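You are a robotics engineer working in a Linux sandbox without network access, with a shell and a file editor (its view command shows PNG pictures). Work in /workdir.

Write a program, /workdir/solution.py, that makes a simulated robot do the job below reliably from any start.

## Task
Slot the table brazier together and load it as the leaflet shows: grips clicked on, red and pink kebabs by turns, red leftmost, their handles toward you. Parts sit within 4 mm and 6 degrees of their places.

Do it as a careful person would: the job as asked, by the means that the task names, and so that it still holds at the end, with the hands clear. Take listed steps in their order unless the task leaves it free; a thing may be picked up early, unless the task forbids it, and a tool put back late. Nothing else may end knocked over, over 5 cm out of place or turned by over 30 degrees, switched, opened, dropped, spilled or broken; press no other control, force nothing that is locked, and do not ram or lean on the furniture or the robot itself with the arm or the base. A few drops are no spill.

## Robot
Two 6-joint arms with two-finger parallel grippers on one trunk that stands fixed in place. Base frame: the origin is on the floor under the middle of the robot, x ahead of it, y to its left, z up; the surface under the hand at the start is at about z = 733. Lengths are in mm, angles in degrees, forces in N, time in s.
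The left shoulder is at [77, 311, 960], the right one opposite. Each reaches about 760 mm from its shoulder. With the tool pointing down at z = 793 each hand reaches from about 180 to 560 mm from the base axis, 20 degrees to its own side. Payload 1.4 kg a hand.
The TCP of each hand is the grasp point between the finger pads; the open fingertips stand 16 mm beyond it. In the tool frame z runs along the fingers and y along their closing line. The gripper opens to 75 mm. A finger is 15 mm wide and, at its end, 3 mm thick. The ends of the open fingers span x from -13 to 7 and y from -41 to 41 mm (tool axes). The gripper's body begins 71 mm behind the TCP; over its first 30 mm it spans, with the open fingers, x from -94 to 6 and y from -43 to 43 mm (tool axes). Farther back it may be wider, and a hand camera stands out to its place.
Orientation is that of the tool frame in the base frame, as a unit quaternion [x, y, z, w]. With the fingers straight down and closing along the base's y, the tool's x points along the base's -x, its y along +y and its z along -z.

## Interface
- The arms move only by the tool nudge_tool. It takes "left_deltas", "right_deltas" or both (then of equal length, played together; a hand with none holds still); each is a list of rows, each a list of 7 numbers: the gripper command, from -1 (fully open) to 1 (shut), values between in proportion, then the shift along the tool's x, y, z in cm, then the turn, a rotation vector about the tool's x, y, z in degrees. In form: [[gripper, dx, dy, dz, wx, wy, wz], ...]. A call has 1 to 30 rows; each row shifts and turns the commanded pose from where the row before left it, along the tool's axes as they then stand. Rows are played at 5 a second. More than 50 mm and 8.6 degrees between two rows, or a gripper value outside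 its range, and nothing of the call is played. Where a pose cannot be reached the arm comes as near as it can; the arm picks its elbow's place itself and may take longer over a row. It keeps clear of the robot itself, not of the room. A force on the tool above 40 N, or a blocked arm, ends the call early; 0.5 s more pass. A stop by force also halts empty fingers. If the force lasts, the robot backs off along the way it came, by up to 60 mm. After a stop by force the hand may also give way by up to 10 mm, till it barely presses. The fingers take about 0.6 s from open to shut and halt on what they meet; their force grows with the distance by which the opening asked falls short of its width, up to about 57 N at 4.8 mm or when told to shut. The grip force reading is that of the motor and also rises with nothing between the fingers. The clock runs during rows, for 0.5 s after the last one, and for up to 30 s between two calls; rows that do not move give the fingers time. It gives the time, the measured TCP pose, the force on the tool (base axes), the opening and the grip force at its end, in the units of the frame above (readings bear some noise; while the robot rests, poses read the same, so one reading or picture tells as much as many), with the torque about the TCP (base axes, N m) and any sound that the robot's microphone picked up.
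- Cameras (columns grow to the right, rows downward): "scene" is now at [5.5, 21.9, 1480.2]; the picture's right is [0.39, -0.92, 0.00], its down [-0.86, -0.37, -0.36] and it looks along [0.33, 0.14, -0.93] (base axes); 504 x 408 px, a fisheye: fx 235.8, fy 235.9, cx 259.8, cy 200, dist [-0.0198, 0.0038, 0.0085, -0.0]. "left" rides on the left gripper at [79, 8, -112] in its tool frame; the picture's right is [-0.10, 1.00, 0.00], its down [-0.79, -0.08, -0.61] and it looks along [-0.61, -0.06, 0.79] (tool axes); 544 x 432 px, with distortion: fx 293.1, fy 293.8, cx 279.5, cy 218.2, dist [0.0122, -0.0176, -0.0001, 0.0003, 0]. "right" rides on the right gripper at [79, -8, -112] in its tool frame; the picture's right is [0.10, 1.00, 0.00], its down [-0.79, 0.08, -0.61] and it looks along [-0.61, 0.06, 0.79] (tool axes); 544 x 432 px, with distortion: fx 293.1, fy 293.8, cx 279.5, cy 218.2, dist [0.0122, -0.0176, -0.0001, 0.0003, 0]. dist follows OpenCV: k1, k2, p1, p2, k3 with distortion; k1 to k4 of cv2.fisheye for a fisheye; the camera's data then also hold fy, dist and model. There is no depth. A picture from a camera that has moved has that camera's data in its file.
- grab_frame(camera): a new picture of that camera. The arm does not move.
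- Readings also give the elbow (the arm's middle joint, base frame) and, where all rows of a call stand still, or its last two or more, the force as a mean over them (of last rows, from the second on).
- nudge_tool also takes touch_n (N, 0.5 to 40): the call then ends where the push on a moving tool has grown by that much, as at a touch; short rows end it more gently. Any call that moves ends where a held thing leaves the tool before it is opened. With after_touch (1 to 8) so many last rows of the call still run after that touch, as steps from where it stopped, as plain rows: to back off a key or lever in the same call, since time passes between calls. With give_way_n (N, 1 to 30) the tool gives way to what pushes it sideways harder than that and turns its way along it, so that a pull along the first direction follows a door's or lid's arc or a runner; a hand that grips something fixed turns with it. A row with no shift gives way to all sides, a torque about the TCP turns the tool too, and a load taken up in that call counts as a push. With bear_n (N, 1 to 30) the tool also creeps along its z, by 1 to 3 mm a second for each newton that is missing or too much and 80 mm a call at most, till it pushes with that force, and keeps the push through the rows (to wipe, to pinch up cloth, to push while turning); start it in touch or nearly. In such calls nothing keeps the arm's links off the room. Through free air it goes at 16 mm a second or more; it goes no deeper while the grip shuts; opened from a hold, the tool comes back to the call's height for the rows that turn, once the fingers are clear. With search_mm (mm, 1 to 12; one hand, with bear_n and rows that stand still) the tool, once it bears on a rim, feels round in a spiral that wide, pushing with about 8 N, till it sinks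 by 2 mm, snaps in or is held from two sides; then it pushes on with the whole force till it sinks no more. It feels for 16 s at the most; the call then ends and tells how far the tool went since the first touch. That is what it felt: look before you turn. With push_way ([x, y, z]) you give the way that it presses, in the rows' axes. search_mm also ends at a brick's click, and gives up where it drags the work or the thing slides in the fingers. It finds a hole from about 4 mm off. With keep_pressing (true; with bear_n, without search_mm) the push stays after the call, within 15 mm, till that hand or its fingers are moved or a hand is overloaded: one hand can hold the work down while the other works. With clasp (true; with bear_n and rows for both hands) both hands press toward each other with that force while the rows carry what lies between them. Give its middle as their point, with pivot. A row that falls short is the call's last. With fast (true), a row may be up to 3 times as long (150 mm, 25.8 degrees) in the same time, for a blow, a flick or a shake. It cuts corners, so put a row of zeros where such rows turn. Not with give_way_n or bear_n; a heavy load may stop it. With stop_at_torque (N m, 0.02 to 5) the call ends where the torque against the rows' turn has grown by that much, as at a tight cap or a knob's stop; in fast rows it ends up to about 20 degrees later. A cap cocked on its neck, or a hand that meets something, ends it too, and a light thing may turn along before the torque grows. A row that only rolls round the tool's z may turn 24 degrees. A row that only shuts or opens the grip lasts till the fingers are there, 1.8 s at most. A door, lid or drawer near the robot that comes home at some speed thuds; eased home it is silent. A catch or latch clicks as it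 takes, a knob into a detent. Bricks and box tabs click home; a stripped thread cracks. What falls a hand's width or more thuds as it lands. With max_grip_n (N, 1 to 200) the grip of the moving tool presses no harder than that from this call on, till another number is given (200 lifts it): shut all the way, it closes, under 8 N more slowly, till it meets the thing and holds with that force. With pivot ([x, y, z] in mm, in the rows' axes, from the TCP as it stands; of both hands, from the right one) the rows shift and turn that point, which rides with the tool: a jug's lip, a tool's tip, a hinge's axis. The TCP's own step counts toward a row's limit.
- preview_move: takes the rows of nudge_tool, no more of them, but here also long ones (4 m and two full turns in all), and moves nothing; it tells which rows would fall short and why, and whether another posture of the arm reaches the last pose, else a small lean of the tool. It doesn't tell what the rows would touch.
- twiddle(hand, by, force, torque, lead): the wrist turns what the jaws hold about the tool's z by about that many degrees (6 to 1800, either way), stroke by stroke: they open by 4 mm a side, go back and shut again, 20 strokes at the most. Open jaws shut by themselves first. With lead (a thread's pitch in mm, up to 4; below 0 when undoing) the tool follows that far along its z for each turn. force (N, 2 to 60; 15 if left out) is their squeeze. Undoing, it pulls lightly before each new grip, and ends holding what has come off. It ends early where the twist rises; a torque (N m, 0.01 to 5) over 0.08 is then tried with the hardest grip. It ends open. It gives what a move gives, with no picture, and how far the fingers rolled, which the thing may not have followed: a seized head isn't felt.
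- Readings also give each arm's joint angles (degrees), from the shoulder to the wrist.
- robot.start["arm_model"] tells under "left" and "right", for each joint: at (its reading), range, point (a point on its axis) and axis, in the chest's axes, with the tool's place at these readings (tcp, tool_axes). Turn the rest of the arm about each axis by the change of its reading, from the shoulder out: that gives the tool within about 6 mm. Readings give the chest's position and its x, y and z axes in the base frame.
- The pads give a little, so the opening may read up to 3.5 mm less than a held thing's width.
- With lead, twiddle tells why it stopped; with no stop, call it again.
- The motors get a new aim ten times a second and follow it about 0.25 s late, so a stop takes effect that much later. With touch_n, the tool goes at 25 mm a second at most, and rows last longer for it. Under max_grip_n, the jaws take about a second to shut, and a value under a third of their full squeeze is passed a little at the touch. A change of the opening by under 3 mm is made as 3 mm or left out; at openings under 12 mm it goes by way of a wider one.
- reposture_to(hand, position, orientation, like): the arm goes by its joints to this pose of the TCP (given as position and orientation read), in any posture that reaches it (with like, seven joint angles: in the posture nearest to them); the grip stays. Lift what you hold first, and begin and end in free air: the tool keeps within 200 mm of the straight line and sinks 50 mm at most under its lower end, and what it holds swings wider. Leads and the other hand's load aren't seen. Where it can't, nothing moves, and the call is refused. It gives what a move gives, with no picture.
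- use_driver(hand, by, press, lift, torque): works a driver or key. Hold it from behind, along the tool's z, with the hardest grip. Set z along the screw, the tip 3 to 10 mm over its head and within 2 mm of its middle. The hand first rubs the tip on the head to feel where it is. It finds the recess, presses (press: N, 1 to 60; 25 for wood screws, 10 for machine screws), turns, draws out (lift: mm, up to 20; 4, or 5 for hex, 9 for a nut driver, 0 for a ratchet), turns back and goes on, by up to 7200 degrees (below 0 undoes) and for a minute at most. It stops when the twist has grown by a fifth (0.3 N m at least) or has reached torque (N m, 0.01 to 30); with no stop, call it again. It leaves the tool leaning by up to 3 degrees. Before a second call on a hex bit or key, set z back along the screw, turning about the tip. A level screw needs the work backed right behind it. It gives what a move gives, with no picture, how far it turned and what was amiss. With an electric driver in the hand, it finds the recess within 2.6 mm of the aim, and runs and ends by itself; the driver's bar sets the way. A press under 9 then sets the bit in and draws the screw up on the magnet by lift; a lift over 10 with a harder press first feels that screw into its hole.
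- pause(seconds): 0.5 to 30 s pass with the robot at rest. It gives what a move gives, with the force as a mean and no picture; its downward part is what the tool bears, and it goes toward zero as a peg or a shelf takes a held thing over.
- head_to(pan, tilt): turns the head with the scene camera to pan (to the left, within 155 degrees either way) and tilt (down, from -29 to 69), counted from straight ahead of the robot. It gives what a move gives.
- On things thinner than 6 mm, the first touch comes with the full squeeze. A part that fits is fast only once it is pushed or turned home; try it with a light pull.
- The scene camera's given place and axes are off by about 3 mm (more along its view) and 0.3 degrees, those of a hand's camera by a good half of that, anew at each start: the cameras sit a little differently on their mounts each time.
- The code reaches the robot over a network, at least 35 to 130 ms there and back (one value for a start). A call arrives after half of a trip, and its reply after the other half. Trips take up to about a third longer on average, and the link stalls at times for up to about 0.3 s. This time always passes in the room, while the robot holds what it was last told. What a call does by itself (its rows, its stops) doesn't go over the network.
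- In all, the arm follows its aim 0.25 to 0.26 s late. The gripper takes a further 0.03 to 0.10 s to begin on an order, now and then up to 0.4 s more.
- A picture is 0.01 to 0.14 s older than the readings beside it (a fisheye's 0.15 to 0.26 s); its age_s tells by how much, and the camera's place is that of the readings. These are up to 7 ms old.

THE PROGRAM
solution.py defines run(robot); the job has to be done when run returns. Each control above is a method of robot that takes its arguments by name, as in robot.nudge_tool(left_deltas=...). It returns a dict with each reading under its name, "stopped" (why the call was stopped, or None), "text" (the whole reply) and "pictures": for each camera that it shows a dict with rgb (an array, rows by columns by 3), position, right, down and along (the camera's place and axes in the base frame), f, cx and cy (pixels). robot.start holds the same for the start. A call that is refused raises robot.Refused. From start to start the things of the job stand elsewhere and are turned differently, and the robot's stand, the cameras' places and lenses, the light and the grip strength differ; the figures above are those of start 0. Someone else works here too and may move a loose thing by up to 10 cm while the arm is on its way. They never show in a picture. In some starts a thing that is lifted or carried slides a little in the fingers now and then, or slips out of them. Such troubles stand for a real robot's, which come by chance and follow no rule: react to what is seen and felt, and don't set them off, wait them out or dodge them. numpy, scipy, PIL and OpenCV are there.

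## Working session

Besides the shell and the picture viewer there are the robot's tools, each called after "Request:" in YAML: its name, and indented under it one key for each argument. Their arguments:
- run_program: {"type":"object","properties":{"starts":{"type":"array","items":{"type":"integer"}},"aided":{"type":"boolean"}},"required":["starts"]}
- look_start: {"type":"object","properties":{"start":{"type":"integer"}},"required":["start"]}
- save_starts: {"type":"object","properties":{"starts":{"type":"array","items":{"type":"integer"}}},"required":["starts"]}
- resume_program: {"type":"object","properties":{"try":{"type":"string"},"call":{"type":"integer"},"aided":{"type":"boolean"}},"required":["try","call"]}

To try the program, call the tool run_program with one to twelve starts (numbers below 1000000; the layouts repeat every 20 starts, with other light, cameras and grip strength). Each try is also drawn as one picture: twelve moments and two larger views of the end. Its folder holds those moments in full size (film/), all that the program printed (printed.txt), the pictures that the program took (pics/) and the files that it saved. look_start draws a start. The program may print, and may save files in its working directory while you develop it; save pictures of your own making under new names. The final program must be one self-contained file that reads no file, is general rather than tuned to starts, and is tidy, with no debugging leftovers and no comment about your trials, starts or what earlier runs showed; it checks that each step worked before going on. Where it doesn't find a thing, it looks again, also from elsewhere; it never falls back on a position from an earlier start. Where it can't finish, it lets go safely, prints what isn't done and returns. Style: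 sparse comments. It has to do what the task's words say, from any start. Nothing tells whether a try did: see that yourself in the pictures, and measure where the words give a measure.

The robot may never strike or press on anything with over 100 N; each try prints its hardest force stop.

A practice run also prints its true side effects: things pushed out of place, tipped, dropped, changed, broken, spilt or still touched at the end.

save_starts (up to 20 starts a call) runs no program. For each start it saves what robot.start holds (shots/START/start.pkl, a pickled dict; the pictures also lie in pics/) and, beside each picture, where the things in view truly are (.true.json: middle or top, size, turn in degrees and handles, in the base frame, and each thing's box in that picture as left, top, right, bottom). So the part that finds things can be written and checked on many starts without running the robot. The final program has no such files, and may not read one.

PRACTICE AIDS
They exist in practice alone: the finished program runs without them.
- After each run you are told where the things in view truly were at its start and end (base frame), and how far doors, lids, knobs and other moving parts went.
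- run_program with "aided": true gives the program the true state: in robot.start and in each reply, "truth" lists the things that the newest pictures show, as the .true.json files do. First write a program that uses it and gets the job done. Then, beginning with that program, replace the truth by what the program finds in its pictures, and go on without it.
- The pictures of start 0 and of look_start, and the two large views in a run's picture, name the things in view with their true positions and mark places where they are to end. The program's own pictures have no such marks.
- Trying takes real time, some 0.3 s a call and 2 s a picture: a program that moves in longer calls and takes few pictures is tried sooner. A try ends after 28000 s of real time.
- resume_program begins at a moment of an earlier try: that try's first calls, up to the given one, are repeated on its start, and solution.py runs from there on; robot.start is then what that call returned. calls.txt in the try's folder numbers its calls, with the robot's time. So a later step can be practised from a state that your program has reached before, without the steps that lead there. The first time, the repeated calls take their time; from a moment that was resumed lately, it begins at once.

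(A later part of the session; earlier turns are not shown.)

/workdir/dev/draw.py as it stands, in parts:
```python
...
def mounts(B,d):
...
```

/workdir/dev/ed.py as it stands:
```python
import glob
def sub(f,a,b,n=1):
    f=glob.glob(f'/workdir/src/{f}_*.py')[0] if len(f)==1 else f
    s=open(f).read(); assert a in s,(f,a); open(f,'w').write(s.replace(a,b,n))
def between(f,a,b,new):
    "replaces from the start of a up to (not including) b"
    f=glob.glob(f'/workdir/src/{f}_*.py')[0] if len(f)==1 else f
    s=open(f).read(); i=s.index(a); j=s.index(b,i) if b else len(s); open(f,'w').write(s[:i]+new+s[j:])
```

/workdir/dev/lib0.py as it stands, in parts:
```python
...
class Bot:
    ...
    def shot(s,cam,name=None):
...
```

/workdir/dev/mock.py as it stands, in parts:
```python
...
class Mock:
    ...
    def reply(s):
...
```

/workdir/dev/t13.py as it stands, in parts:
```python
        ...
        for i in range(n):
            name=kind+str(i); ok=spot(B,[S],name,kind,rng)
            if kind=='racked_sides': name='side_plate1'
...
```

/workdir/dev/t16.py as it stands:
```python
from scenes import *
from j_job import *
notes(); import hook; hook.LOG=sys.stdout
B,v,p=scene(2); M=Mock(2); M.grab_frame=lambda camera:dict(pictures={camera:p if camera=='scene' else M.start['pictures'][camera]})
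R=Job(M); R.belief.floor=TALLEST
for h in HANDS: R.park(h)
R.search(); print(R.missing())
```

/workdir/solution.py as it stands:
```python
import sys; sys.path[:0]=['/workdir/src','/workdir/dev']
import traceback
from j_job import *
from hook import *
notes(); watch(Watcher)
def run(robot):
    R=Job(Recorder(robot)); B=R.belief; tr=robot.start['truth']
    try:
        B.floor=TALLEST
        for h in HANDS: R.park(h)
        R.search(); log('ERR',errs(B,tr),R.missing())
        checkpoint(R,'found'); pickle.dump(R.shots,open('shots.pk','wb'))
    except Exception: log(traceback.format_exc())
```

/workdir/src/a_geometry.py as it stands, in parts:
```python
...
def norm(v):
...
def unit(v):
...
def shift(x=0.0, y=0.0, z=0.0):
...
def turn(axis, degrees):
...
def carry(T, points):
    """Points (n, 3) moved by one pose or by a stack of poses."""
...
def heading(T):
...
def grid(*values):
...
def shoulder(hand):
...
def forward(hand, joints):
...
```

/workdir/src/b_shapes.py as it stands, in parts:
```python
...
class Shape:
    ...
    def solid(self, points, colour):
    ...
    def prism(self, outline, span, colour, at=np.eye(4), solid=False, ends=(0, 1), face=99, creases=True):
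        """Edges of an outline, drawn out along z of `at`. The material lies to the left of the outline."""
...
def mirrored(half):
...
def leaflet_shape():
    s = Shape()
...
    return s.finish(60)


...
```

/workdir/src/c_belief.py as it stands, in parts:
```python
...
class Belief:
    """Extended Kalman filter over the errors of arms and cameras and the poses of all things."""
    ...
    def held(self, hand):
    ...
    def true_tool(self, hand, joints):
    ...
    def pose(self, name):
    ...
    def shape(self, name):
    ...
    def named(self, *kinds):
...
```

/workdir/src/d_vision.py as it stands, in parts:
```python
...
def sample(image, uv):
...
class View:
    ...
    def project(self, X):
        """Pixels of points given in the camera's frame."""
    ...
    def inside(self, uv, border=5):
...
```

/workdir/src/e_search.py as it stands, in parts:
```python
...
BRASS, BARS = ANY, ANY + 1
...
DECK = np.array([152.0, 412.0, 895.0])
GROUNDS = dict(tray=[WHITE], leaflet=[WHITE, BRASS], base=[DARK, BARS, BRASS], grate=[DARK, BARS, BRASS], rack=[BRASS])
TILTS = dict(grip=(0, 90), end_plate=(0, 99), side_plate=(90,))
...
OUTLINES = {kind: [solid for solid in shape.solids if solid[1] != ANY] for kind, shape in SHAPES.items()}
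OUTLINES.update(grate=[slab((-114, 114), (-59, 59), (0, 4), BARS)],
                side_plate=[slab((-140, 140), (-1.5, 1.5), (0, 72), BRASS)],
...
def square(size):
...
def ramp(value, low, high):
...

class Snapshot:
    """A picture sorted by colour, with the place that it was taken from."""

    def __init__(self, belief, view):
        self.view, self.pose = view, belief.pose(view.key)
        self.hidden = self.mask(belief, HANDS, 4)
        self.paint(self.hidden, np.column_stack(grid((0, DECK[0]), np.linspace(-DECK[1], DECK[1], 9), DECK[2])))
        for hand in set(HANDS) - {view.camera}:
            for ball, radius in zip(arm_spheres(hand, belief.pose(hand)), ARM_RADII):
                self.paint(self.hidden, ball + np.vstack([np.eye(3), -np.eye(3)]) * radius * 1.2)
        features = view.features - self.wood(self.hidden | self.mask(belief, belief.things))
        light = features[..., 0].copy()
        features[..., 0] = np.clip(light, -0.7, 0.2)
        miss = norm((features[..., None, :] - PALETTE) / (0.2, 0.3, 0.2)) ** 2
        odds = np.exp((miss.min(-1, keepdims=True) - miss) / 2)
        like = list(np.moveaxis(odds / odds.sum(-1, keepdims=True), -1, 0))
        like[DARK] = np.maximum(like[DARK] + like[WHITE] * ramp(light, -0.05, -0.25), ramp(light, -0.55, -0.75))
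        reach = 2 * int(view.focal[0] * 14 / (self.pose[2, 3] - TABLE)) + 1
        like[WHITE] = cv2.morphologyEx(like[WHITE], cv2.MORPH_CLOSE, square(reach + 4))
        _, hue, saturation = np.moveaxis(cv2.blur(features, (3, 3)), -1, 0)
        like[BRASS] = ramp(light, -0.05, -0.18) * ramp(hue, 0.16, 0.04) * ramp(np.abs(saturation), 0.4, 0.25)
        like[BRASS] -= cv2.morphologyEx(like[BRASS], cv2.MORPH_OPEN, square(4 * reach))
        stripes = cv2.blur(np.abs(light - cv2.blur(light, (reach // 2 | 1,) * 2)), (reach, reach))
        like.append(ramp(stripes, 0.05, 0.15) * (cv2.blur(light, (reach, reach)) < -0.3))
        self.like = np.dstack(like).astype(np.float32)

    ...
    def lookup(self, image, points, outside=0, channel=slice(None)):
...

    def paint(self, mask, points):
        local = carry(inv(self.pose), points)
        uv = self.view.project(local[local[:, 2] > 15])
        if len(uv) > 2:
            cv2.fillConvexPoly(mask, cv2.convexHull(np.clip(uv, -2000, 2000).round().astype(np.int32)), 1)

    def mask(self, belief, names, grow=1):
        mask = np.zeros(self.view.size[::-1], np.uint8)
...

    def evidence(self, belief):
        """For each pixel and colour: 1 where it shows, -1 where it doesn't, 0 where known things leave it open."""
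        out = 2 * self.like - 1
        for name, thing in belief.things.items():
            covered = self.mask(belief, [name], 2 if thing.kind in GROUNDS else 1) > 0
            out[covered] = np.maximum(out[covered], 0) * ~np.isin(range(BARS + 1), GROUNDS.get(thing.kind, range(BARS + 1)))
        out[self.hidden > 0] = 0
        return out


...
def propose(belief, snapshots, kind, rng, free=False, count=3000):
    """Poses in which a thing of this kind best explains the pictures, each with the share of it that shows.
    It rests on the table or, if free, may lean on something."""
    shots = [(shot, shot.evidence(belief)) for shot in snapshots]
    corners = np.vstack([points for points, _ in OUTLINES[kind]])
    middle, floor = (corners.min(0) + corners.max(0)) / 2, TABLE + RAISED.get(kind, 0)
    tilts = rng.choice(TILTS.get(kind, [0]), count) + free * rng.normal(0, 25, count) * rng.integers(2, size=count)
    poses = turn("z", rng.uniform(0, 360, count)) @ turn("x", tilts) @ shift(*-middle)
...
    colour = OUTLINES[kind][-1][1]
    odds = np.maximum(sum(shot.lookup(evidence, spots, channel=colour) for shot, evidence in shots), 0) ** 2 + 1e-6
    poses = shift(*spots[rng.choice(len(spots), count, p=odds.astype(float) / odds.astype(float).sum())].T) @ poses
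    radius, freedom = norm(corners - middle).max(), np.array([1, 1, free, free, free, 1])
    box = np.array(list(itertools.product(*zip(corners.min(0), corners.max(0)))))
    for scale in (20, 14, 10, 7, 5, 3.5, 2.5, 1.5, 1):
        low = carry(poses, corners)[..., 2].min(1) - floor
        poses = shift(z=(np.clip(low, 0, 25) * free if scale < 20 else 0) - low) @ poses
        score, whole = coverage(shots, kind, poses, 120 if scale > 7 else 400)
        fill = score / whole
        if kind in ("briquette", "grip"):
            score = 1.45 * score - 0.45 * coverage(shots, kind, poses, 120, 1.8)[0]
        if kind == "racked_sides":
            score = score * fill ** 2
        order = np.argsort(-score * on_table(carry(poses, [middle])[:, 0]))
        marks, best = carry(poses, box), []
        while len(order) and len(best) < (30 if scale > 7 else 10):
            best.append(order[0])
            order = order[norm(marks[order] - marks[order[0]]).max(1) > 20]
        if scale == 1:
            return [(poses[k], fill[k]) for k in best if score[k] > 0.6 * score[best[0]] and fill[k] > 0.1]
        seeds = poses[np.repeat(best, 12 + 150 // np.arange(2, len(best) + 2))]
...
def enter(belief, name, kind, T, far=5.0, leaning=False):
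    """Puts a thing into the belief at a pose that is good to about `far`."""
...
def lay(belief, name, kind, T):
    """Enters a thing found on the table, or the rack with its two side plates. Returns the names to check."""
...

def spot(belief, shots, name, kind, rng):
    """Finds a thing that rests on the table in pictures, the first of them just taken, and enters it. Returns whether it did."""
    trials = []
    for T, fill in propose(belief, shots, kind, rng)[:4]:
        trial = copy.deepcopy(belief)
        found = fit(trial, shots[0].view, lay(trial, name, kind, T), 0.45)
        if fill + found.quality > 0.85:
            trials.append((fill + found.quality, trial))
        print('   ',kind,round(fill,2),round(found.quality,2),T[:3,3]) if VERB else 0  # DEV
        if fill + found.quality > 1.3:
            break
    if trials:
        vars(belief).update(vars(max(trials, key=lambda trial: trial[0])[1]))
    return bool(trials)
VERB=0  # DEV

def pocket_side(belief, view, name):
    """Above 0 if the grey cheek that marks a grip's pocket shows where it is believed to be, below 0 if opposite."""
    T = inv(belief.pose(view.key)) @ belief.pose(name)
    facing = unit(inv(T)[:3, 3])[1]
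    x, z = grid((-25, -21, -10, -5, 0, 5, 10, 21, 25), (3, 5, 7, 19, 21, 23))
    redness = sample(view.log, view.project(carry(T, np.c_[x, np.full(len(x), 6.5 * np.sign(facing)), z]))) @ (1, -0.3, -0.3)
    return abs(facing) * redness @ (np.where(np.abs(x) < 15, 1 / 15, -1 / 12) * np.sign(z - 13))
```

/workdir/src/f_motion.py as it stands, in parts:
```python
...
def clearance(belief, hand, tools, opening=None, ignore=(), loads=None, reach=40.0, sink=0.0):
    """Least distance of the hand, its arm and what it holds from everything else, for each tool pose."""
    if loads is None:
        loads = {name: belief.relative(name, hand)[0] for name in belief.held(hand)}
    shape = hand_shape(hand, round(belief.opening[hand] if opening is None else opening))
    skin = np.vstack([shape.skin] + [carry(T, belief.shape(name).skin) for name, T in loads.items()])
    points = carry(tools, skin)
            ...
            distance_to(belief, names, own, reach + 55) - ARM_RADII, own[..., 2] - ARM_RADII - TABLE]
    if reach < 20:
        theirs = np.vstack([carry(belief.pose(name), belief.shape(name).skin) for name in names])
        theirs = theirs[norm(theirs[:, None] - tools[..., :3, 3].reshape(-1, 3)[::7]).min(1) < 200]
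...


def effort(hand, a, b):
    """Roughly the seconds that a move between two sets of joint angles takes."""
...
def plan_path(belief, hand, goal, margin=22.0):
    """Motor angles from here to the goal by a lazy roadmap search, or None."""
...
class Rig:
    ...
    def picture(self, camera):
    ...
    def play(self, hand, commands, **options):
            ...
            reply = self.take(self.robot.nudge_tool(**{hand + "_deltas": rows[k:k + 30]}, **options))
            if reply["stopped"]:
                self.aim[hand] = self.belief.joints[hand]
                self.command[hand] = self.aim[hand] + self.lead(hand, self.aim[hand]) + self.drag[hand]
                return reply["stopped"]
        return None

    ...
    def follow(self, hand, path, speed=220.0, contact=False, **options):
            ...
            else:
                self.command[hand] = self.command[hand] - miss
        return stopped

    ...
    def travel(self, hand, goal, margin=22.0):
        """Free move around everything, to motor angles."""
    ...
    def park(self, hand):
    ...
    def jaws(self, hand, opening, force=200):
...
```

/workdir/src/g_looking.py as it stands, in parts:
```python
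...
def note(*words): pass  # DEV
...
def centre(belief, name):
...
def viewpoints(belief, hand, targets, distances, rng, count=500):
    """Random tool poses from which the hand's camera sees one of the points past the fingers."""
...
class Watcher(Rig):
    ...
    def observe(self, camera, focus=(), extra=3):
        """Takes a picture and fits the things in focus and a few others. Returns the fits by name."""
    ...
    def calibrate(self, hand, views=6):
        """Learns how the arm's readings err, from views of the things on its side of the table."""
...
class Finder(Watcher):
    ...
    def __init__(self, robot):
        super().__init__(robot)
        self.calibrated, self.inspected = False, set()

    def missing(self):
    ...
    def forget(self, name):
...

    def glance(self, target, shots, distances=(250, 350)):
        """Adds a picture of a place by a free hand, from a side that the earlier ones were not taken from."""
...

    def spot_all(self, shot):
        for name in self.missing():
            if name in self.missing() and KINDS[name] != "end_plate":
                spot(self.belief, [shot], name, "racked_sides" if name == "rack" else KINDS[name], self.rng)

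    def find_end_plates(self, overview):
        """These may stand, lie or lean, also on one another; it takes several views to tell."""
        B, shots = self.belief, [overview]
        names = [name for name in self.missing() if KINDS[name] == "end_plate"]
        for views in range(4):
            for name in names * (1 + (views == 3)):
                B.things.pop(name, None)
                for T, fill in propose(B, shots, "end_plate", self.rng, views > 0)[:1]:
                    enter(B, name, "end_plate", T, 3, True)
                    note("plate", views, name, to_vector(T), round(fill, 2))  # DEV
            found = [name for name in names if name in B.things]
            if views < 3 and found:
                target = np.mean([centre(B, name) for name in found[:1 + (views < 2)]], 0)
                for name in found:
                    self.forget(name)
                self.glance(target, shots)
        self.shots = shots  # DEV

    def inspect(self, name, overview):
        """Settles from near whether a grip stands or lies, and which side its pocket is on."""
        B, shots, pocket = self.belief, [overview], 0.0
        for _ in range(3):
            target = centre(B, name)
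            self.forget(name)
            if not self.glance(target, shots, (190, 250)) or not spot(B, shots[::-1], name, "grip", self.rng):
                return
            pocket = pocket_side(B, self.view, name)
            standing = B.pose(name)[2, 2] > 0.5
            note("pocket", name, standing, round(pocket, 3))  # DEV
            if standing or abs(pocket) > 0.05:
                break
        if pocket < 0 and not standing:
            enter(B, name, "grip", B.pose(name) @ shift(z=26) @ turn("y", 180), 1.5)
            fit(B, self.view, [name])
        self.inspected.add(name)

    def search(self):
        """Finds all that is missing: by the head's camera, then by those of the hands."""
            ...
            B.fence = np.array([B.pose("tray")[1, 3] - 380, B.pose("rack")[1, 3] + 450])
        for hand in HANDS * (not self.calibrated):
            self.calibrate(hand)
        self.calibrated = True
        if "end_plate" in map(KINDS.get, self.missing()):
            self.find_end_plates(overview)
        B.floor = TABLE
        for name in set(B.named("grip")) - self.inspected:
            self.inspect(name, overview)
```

View /workdir/v/o.png

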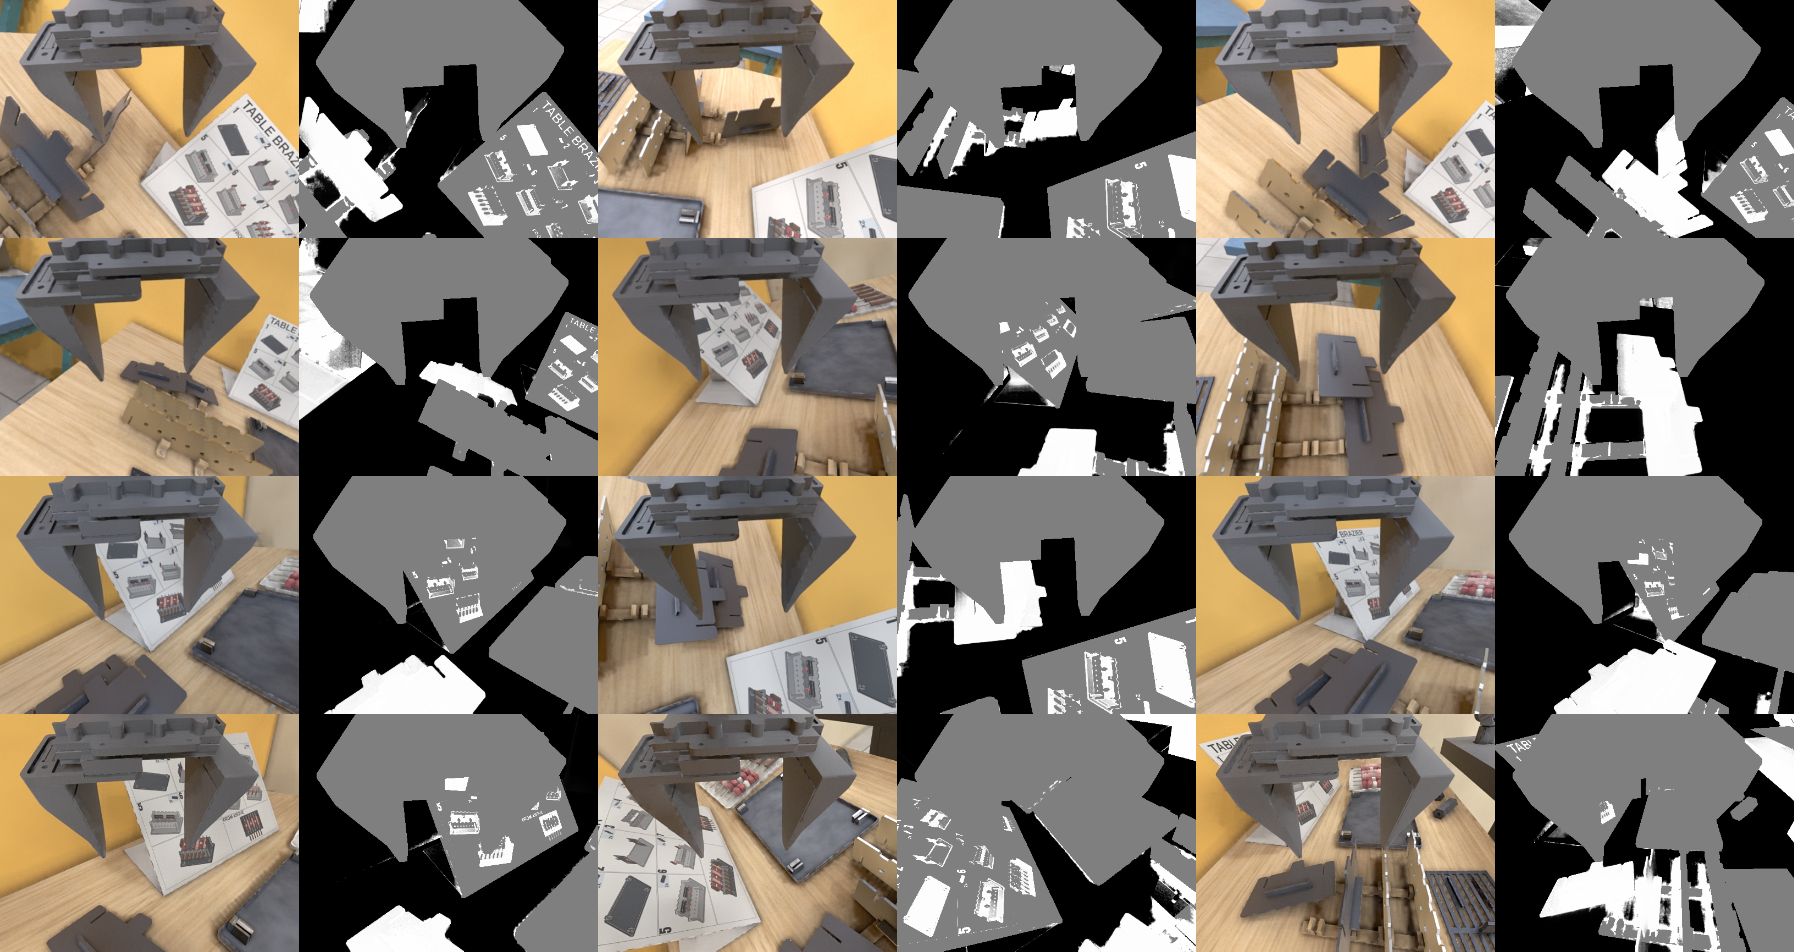

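```bash
cd /workdir/dev; python3 show.py 025_start6 41 39 -s 0.9
```

```text
(no output)
```

View /workdir/v/o.png

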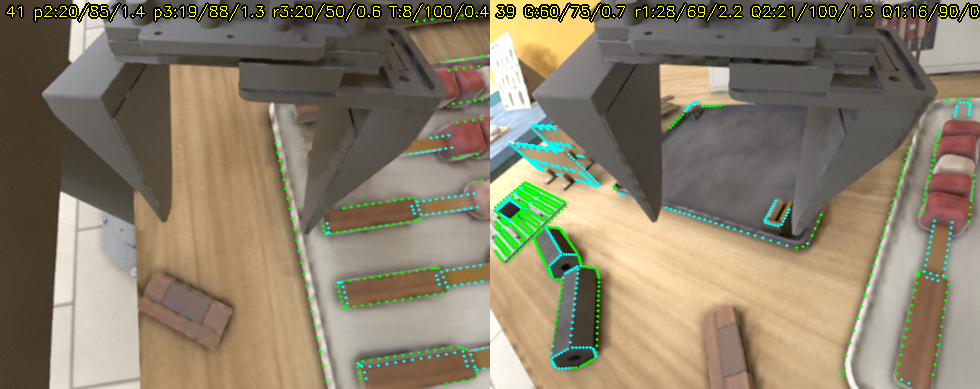

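```bash
cd /workdir; python3 - <<'EOF'
import sys; sys.path.insert(0,'dev')
from ed import *
# module-level painting
between('e',"    def paint(self","    def evidence(","""    def paint(self, mask, points):
        paint(mask, self.view, carry(inv(self.pose), points))

    def mask(self, belief, names, grow=1):
        return silhouette(belief, self.view, self.pose, names, grow)

""")
sub('e',"class Snapshot:","""def paint(mask, view, points):
    uv = view.project(points[points[:, 2] > 15])
    if len(uv) > 2:
        cv2.fillConvexPoly(mask, cv2.convexHull(np.clip(uv, -2000, 2000).round().astype(np.int32)), 1)


def silhouette(belief, view, camera, names, grow):
    mask = np.zeros(view.size[::-1], np.uint8)
    for name in names:
        T, s = inv(camera) @ belief.pose(name), belief.shape(name)
        for _, skin in s.hulls[:s.body if name == view.camera else None]:
            paint(mask, view, carry(T, skin))
    return cv2.dilate(mask, square(2 * grow + 1))


class Snapshot:""")
sub('e',"ramp(light, -0.55, -0.75))","ramp(light, -0.45, -0.6) / 2)")
sub('e',"leaflet=[WHITE, BRASS]","leaflet=[WHITE, DARK, BARS, BRASS]")
sub('e','if kind == "racked_sides":\n            score','if kind in ("racked_sides", "end_plate"):\n            score')
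between('e',"def spot(","VERB=0",'''def adopt(belief, view, name, kind, candidates):
    """Enters a thing at the candidate pose whose edges agree best with the picture. Returns whether any did."""
    trials = []
    for T, fill in candidates:
        trial = copy.deepcopy(belief)
        score = fill + fit(trial, view, lay(trial, name, kind, T), 0.45).quality
        print('   ',kind,round(fill,2),round(score-fill,2),T[:3,3]) if VERB else 0  # DEV
        trials += [(score, trial)] * int(score > 0.85)
        if score > 1.4:
            break
    if trials:
        vars(belief).update(vars(max(trials, key=lambda trial: trial[0])[1]))
    return bool(trials)


def spot(belief, shot, name, kind, rng):
    return adopt(belief, shot.view, name, kind, propose(belief, [shot], kind, rng)[:4])
''')
sub('g',"spot(self.belief, [shot], name","spot(self.belief, shot, name")
sub('dev/t13.py',"spot(B,[S],","spot(B,S,")
sub('b','''    s.prism(mirrored([(210, 0), (210, 306)]), (-5, 0), WHITE, turn("x", 59), solid=True, ends=(1,))
''','''    s.prism(mirrored([(210, 0), (210, 306)]), (-5, 0), WHITE, turn("x", 59), solid=True, ends=(1,))
    s.solid([(x, y, z) for x in (-210, 210) for y, z in ((5, 0), (160, 0), (160, 250))], WHITE)
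''')
sub('e',"OUTLINES.update(grate=",'OUTLINES.update(leaflet=OUTLINES["leaflet"][:1], grate=')
sub('f',"""    if reach < 20:
""","""    upper_arm = np.concatenate([own[..., :2, :], np.broadcast_to(shoulder(hand) + (15, 0, 0), own[..., :1, :].shape)], -2)
    gaps.append((norm(sparse[..., None, :] - upper_arm) - (35, 35, 50)).min(-1))
    if reach < 20:
""")
sub('f','''            if reply["stopped"]:
''','''            stopped = reply["stopped"] or "out of reach" * ("out of reach" in reply["text"])
            if stopped:
''')
sub('f','return reply["stopped"]','return stopped')
between('g',"    def glance(","    def spot_all(",'''    def glance(self, points, shots, distances):
        """Adds a picture of the points by a free hand, from a side that the earlier ones were not taken from."""
        B, options, target = self.belief, [], points.mean(0)
        seen = unit(np.array([shot.pose[:3, 3] for shot in shots]) - target)
        for hand in [hand for hand in HANDS if not B.held(hand) and target[1] * SIDE[hand] > -150]:
            lens, joints = self.lens[hand], viewpoints(B, hand, target, distances, self.rng, 800)[:200]
            if len(joints):
                tools = B.true_tool(hand, joints)
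                cameras = tools @ B.mounts[hand]
                uv = lens.project(carry(inv(cameras), points))
                shown = (lens.inside(uv, 15) > sample(silhouette(B, lens, B.pose(lens.key), [hand], 8), uv)).mean(1)
                ways = unit(cameras[:, :3, 3] - target)
                novelty = np.minimum(np.arccos((ways @ seen.T).max(1)) / DEG, 25) - 60 * np.maximum(0.8 - ways[:, 2], 0)
                costs = 2 * effort(hand, B.joints[hand], joints) - novelty - 80 * shown - target[1] * SIDE[hand] / 10
                clear = clearance(B, hand, tools, ignore=[OTHER[hand]]) > 30
                options += [(cost, hand, j) for cost, j in zip(costs[clear], joints[clear])]
        for _, hand, joints in sorted(options, key=lambda option: option[0])[:5]:
            if not B.held(OTHER[hand]):
                self.park(OTHER[hand])
            if plan_path(B, hand, joints) is not None:
                self.travel(hand, joints)
                self.observe(hand, extra=4)
                shots.append(Snapshot(B, self.view))
                return True
        return False

''')
between('g',"    def find_end_plates(","    def search(",'''    def find_end_plates(self, overview):
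        """These may stand, lie or lean, also on one another; it takes several views to tell."""
        B, shots = self.belief, [overview]
        names = [name for name in self.missing() if KINDS[name] == "end_plate"]
        for hand in HANDS:
            if not B.held(hand):
                self.jaws(hand, 4)
        spots = table_spots(TABLE + 40)
        for _ in range(4):
            dark = sum(shot.lookup(cv2.erode(shot.evidence(B), square(3)), spots, channel=DARK) for shot in shots[:1])
            if dark.max() < 0.5:
                return
            self.glance(self.rng.choice(spots[dark > 0.5], 60), shots, (300, 420))
        self.shots = shots  # DEV
        place_end_plates(B, shots, names, self.rng)

    def inspect(self, name, overview):
        """Settles from near whether a grip stands or lies, and which side its pocket is on."""
        B, shots = self.belief, [overview]
        for _ in range(3):
            if not self.glance(carry(B.pose(name), B.shape(name).corners), shots, (190, 250)):
                break
            flat = shift(*centre(B, name)[:2], TABLE) @ turn("z", heading(B.pose(name)))
            rests = flat, flat @ shift(0, 13, 6.5) @ turn("x", 90)
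            if adopt(B, self.view, name, "grip", [(T, 0.25) for T in rests]):
                pocket, standing = pocket_side(B, self.view, name), B.pose(name)[2, 2] > 0.5
                note("pocket", name, standing, round(pocket, 3))  # DEV
                if pocket < -0.05:
                    enter(B, name, "grip", B.pose(name) @ shift(z=26) @ turn("y", 180), 1.5)
                    fit(B, self.view, [name])
                if standing or abs(pocket) > 0.05:
                    return self.inspected.add(name)
        self.forget(name)

''')
sub('e',"""    spots = np.column_stack(grid(np.arange(180, 820, 5.0), np.arange(-550, 590, 5.0), floor + middle[2]))
    colour = OUTLINES[kind][-1][1]
""","""    spots, colour = table_spots(floor + middle[2]), OUTLINES[kind][-1][1]
""")
sub('e',"def paint(mask","""def table_spots(height):
    return np.column_stack(grid(np.arange(180, 820, 5.0), np.arange(-550, 590, 5.0), height))


def paint(mask""")
sub('e',"def pocket_side",'''def place_end_plates(belief, shots, names, rng):
    for name in names * len(names):
        belief.things.pop(name, None)
        for T, fill in propose(belief, shots, "end_plate", rng, True)[:1]:
            enter(belief, name, "end_plate", T, 3, True)


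def pocket_side''')
sub('g',"""        for hand in HANDS * (not self.calibrated):
            self.calibrate(hand)
        self.calibrated = True
""","""        for hand in set(HANDS) - self.calibrated:
            self.calibrate(hand)
            self.calibrated.add(hand)
""")
sub('g',"for hand in set(HANDS) - self.calibrated:","for hand in sorted(set(HANDS) - self.calibrated, reverse=True):")
sub('g',"self.calibrated, self.inspected = False, set()","self.calibrated, self.inspected = set(), set()")
sub('g',"for name in set(B.named(\"grip\")) - self.inspected:","for name in sorted(set(B.named(\"grip\")) - self.inspected):")
EOF
cd dev; python3 t16.py; python3 t13.py 0 5 15 19; python3 - <<'EOF'
from mock import *
from j_job import *
B=Belief(); B.opening=dict(left=75,right=75)
for h in HANDS: B.joints[h]=PARKED[h]
for h in HANDS: print(clearance(B,h,B.pose(h)))
print(clearance(B,'left',forward('left',np.array([3.2,-36.6,47,53.1,1.8,2.]))),forward('left',np.array([3.2,-36.6,47,53.1,1.8,2.]))[:3,3])
EOF
```

```text
0 l: T: B:4/0 G:2/0 r:2/0 r:3/0 r:3/1 r:3/0 p:4/0 p:6/0 p:8/0 Q:3/1 Q:2/0 g:3/0/180 g:5/1/179 4s
5 l: T: B:7/0 G:7/0 r:8/0 r:8/0 r:8/0 r:7/0 p:7/0 p:5/0 p:6/0 Q:6/0 Q:5/1 g:5/0/180 g:4/3/3 4s
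15 l: T: B:9/1 G:8/0 r:9/0 r:8/0 r:10/0 r:9/0 p:9/1 p:11/0 p:11/0 Q:9/1 Q:8/1 g:8/3/3 g:11/14/90 4s
19 l: T: B:4/0 G:2/0 r:2/0 r:5/0 r:5/1 r:6/0 p:4/0 p:4/0 p:5/0 Q:2/0 Q:2/1 g:3/2/2 g:8/1/90 4s
39.705512622114455
39.61189165562588
3.0215922038758904 [241.6 316.9 952.2]Traceback (most recent call last):
  File "/workdir/dev/t16.py", line 6, in <module>
    for h in HANDS: R.park(h)
                    ~~~~~~^^^
  File "/workdir/src/f_motion.py", line 248, in park
    self.travel(hand, PARKED[hand])
    ~~~~~~~~~~~^^^^^^^^^^^^^^^^^^^^
  File "/workdir/src/f_motion.py", line 232, in travel
    path = plan_path(self.belief, hand, goal, margin)
  File "/workdir/src/f_motion.py", line 76, in plan_path
    room = clearance(belief, hand, ends)
  File "/workdir/src/f_motion.py", line 54, in clearance
    gaps.append((norm(sparse[..., None, :] - upper_arm) - (35, 35, 50)).min(-1))
                      ~~~~~~~~~~~~~~~~~~~~~^~~~~~~~~~~
ValueError: operands could not be broadcast together with shapes (2,166,1,3) (2,3,3) 
```

```bash
cd /workdir; wc -l src/*.py solution.py
```

```text
  159 src/a_geometry.py
  247 src/b_shapes.py
  175 src/c_belief.py
  251 src/d_vision.py
  233 src/e_search.py
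  266 src/f_motion.py
  214 src/g_looking.py
  121 src/h_grasps.py
  203 src/i_handling.py
  180 src/j_job.py
   13 solution.py
 2062 total
```

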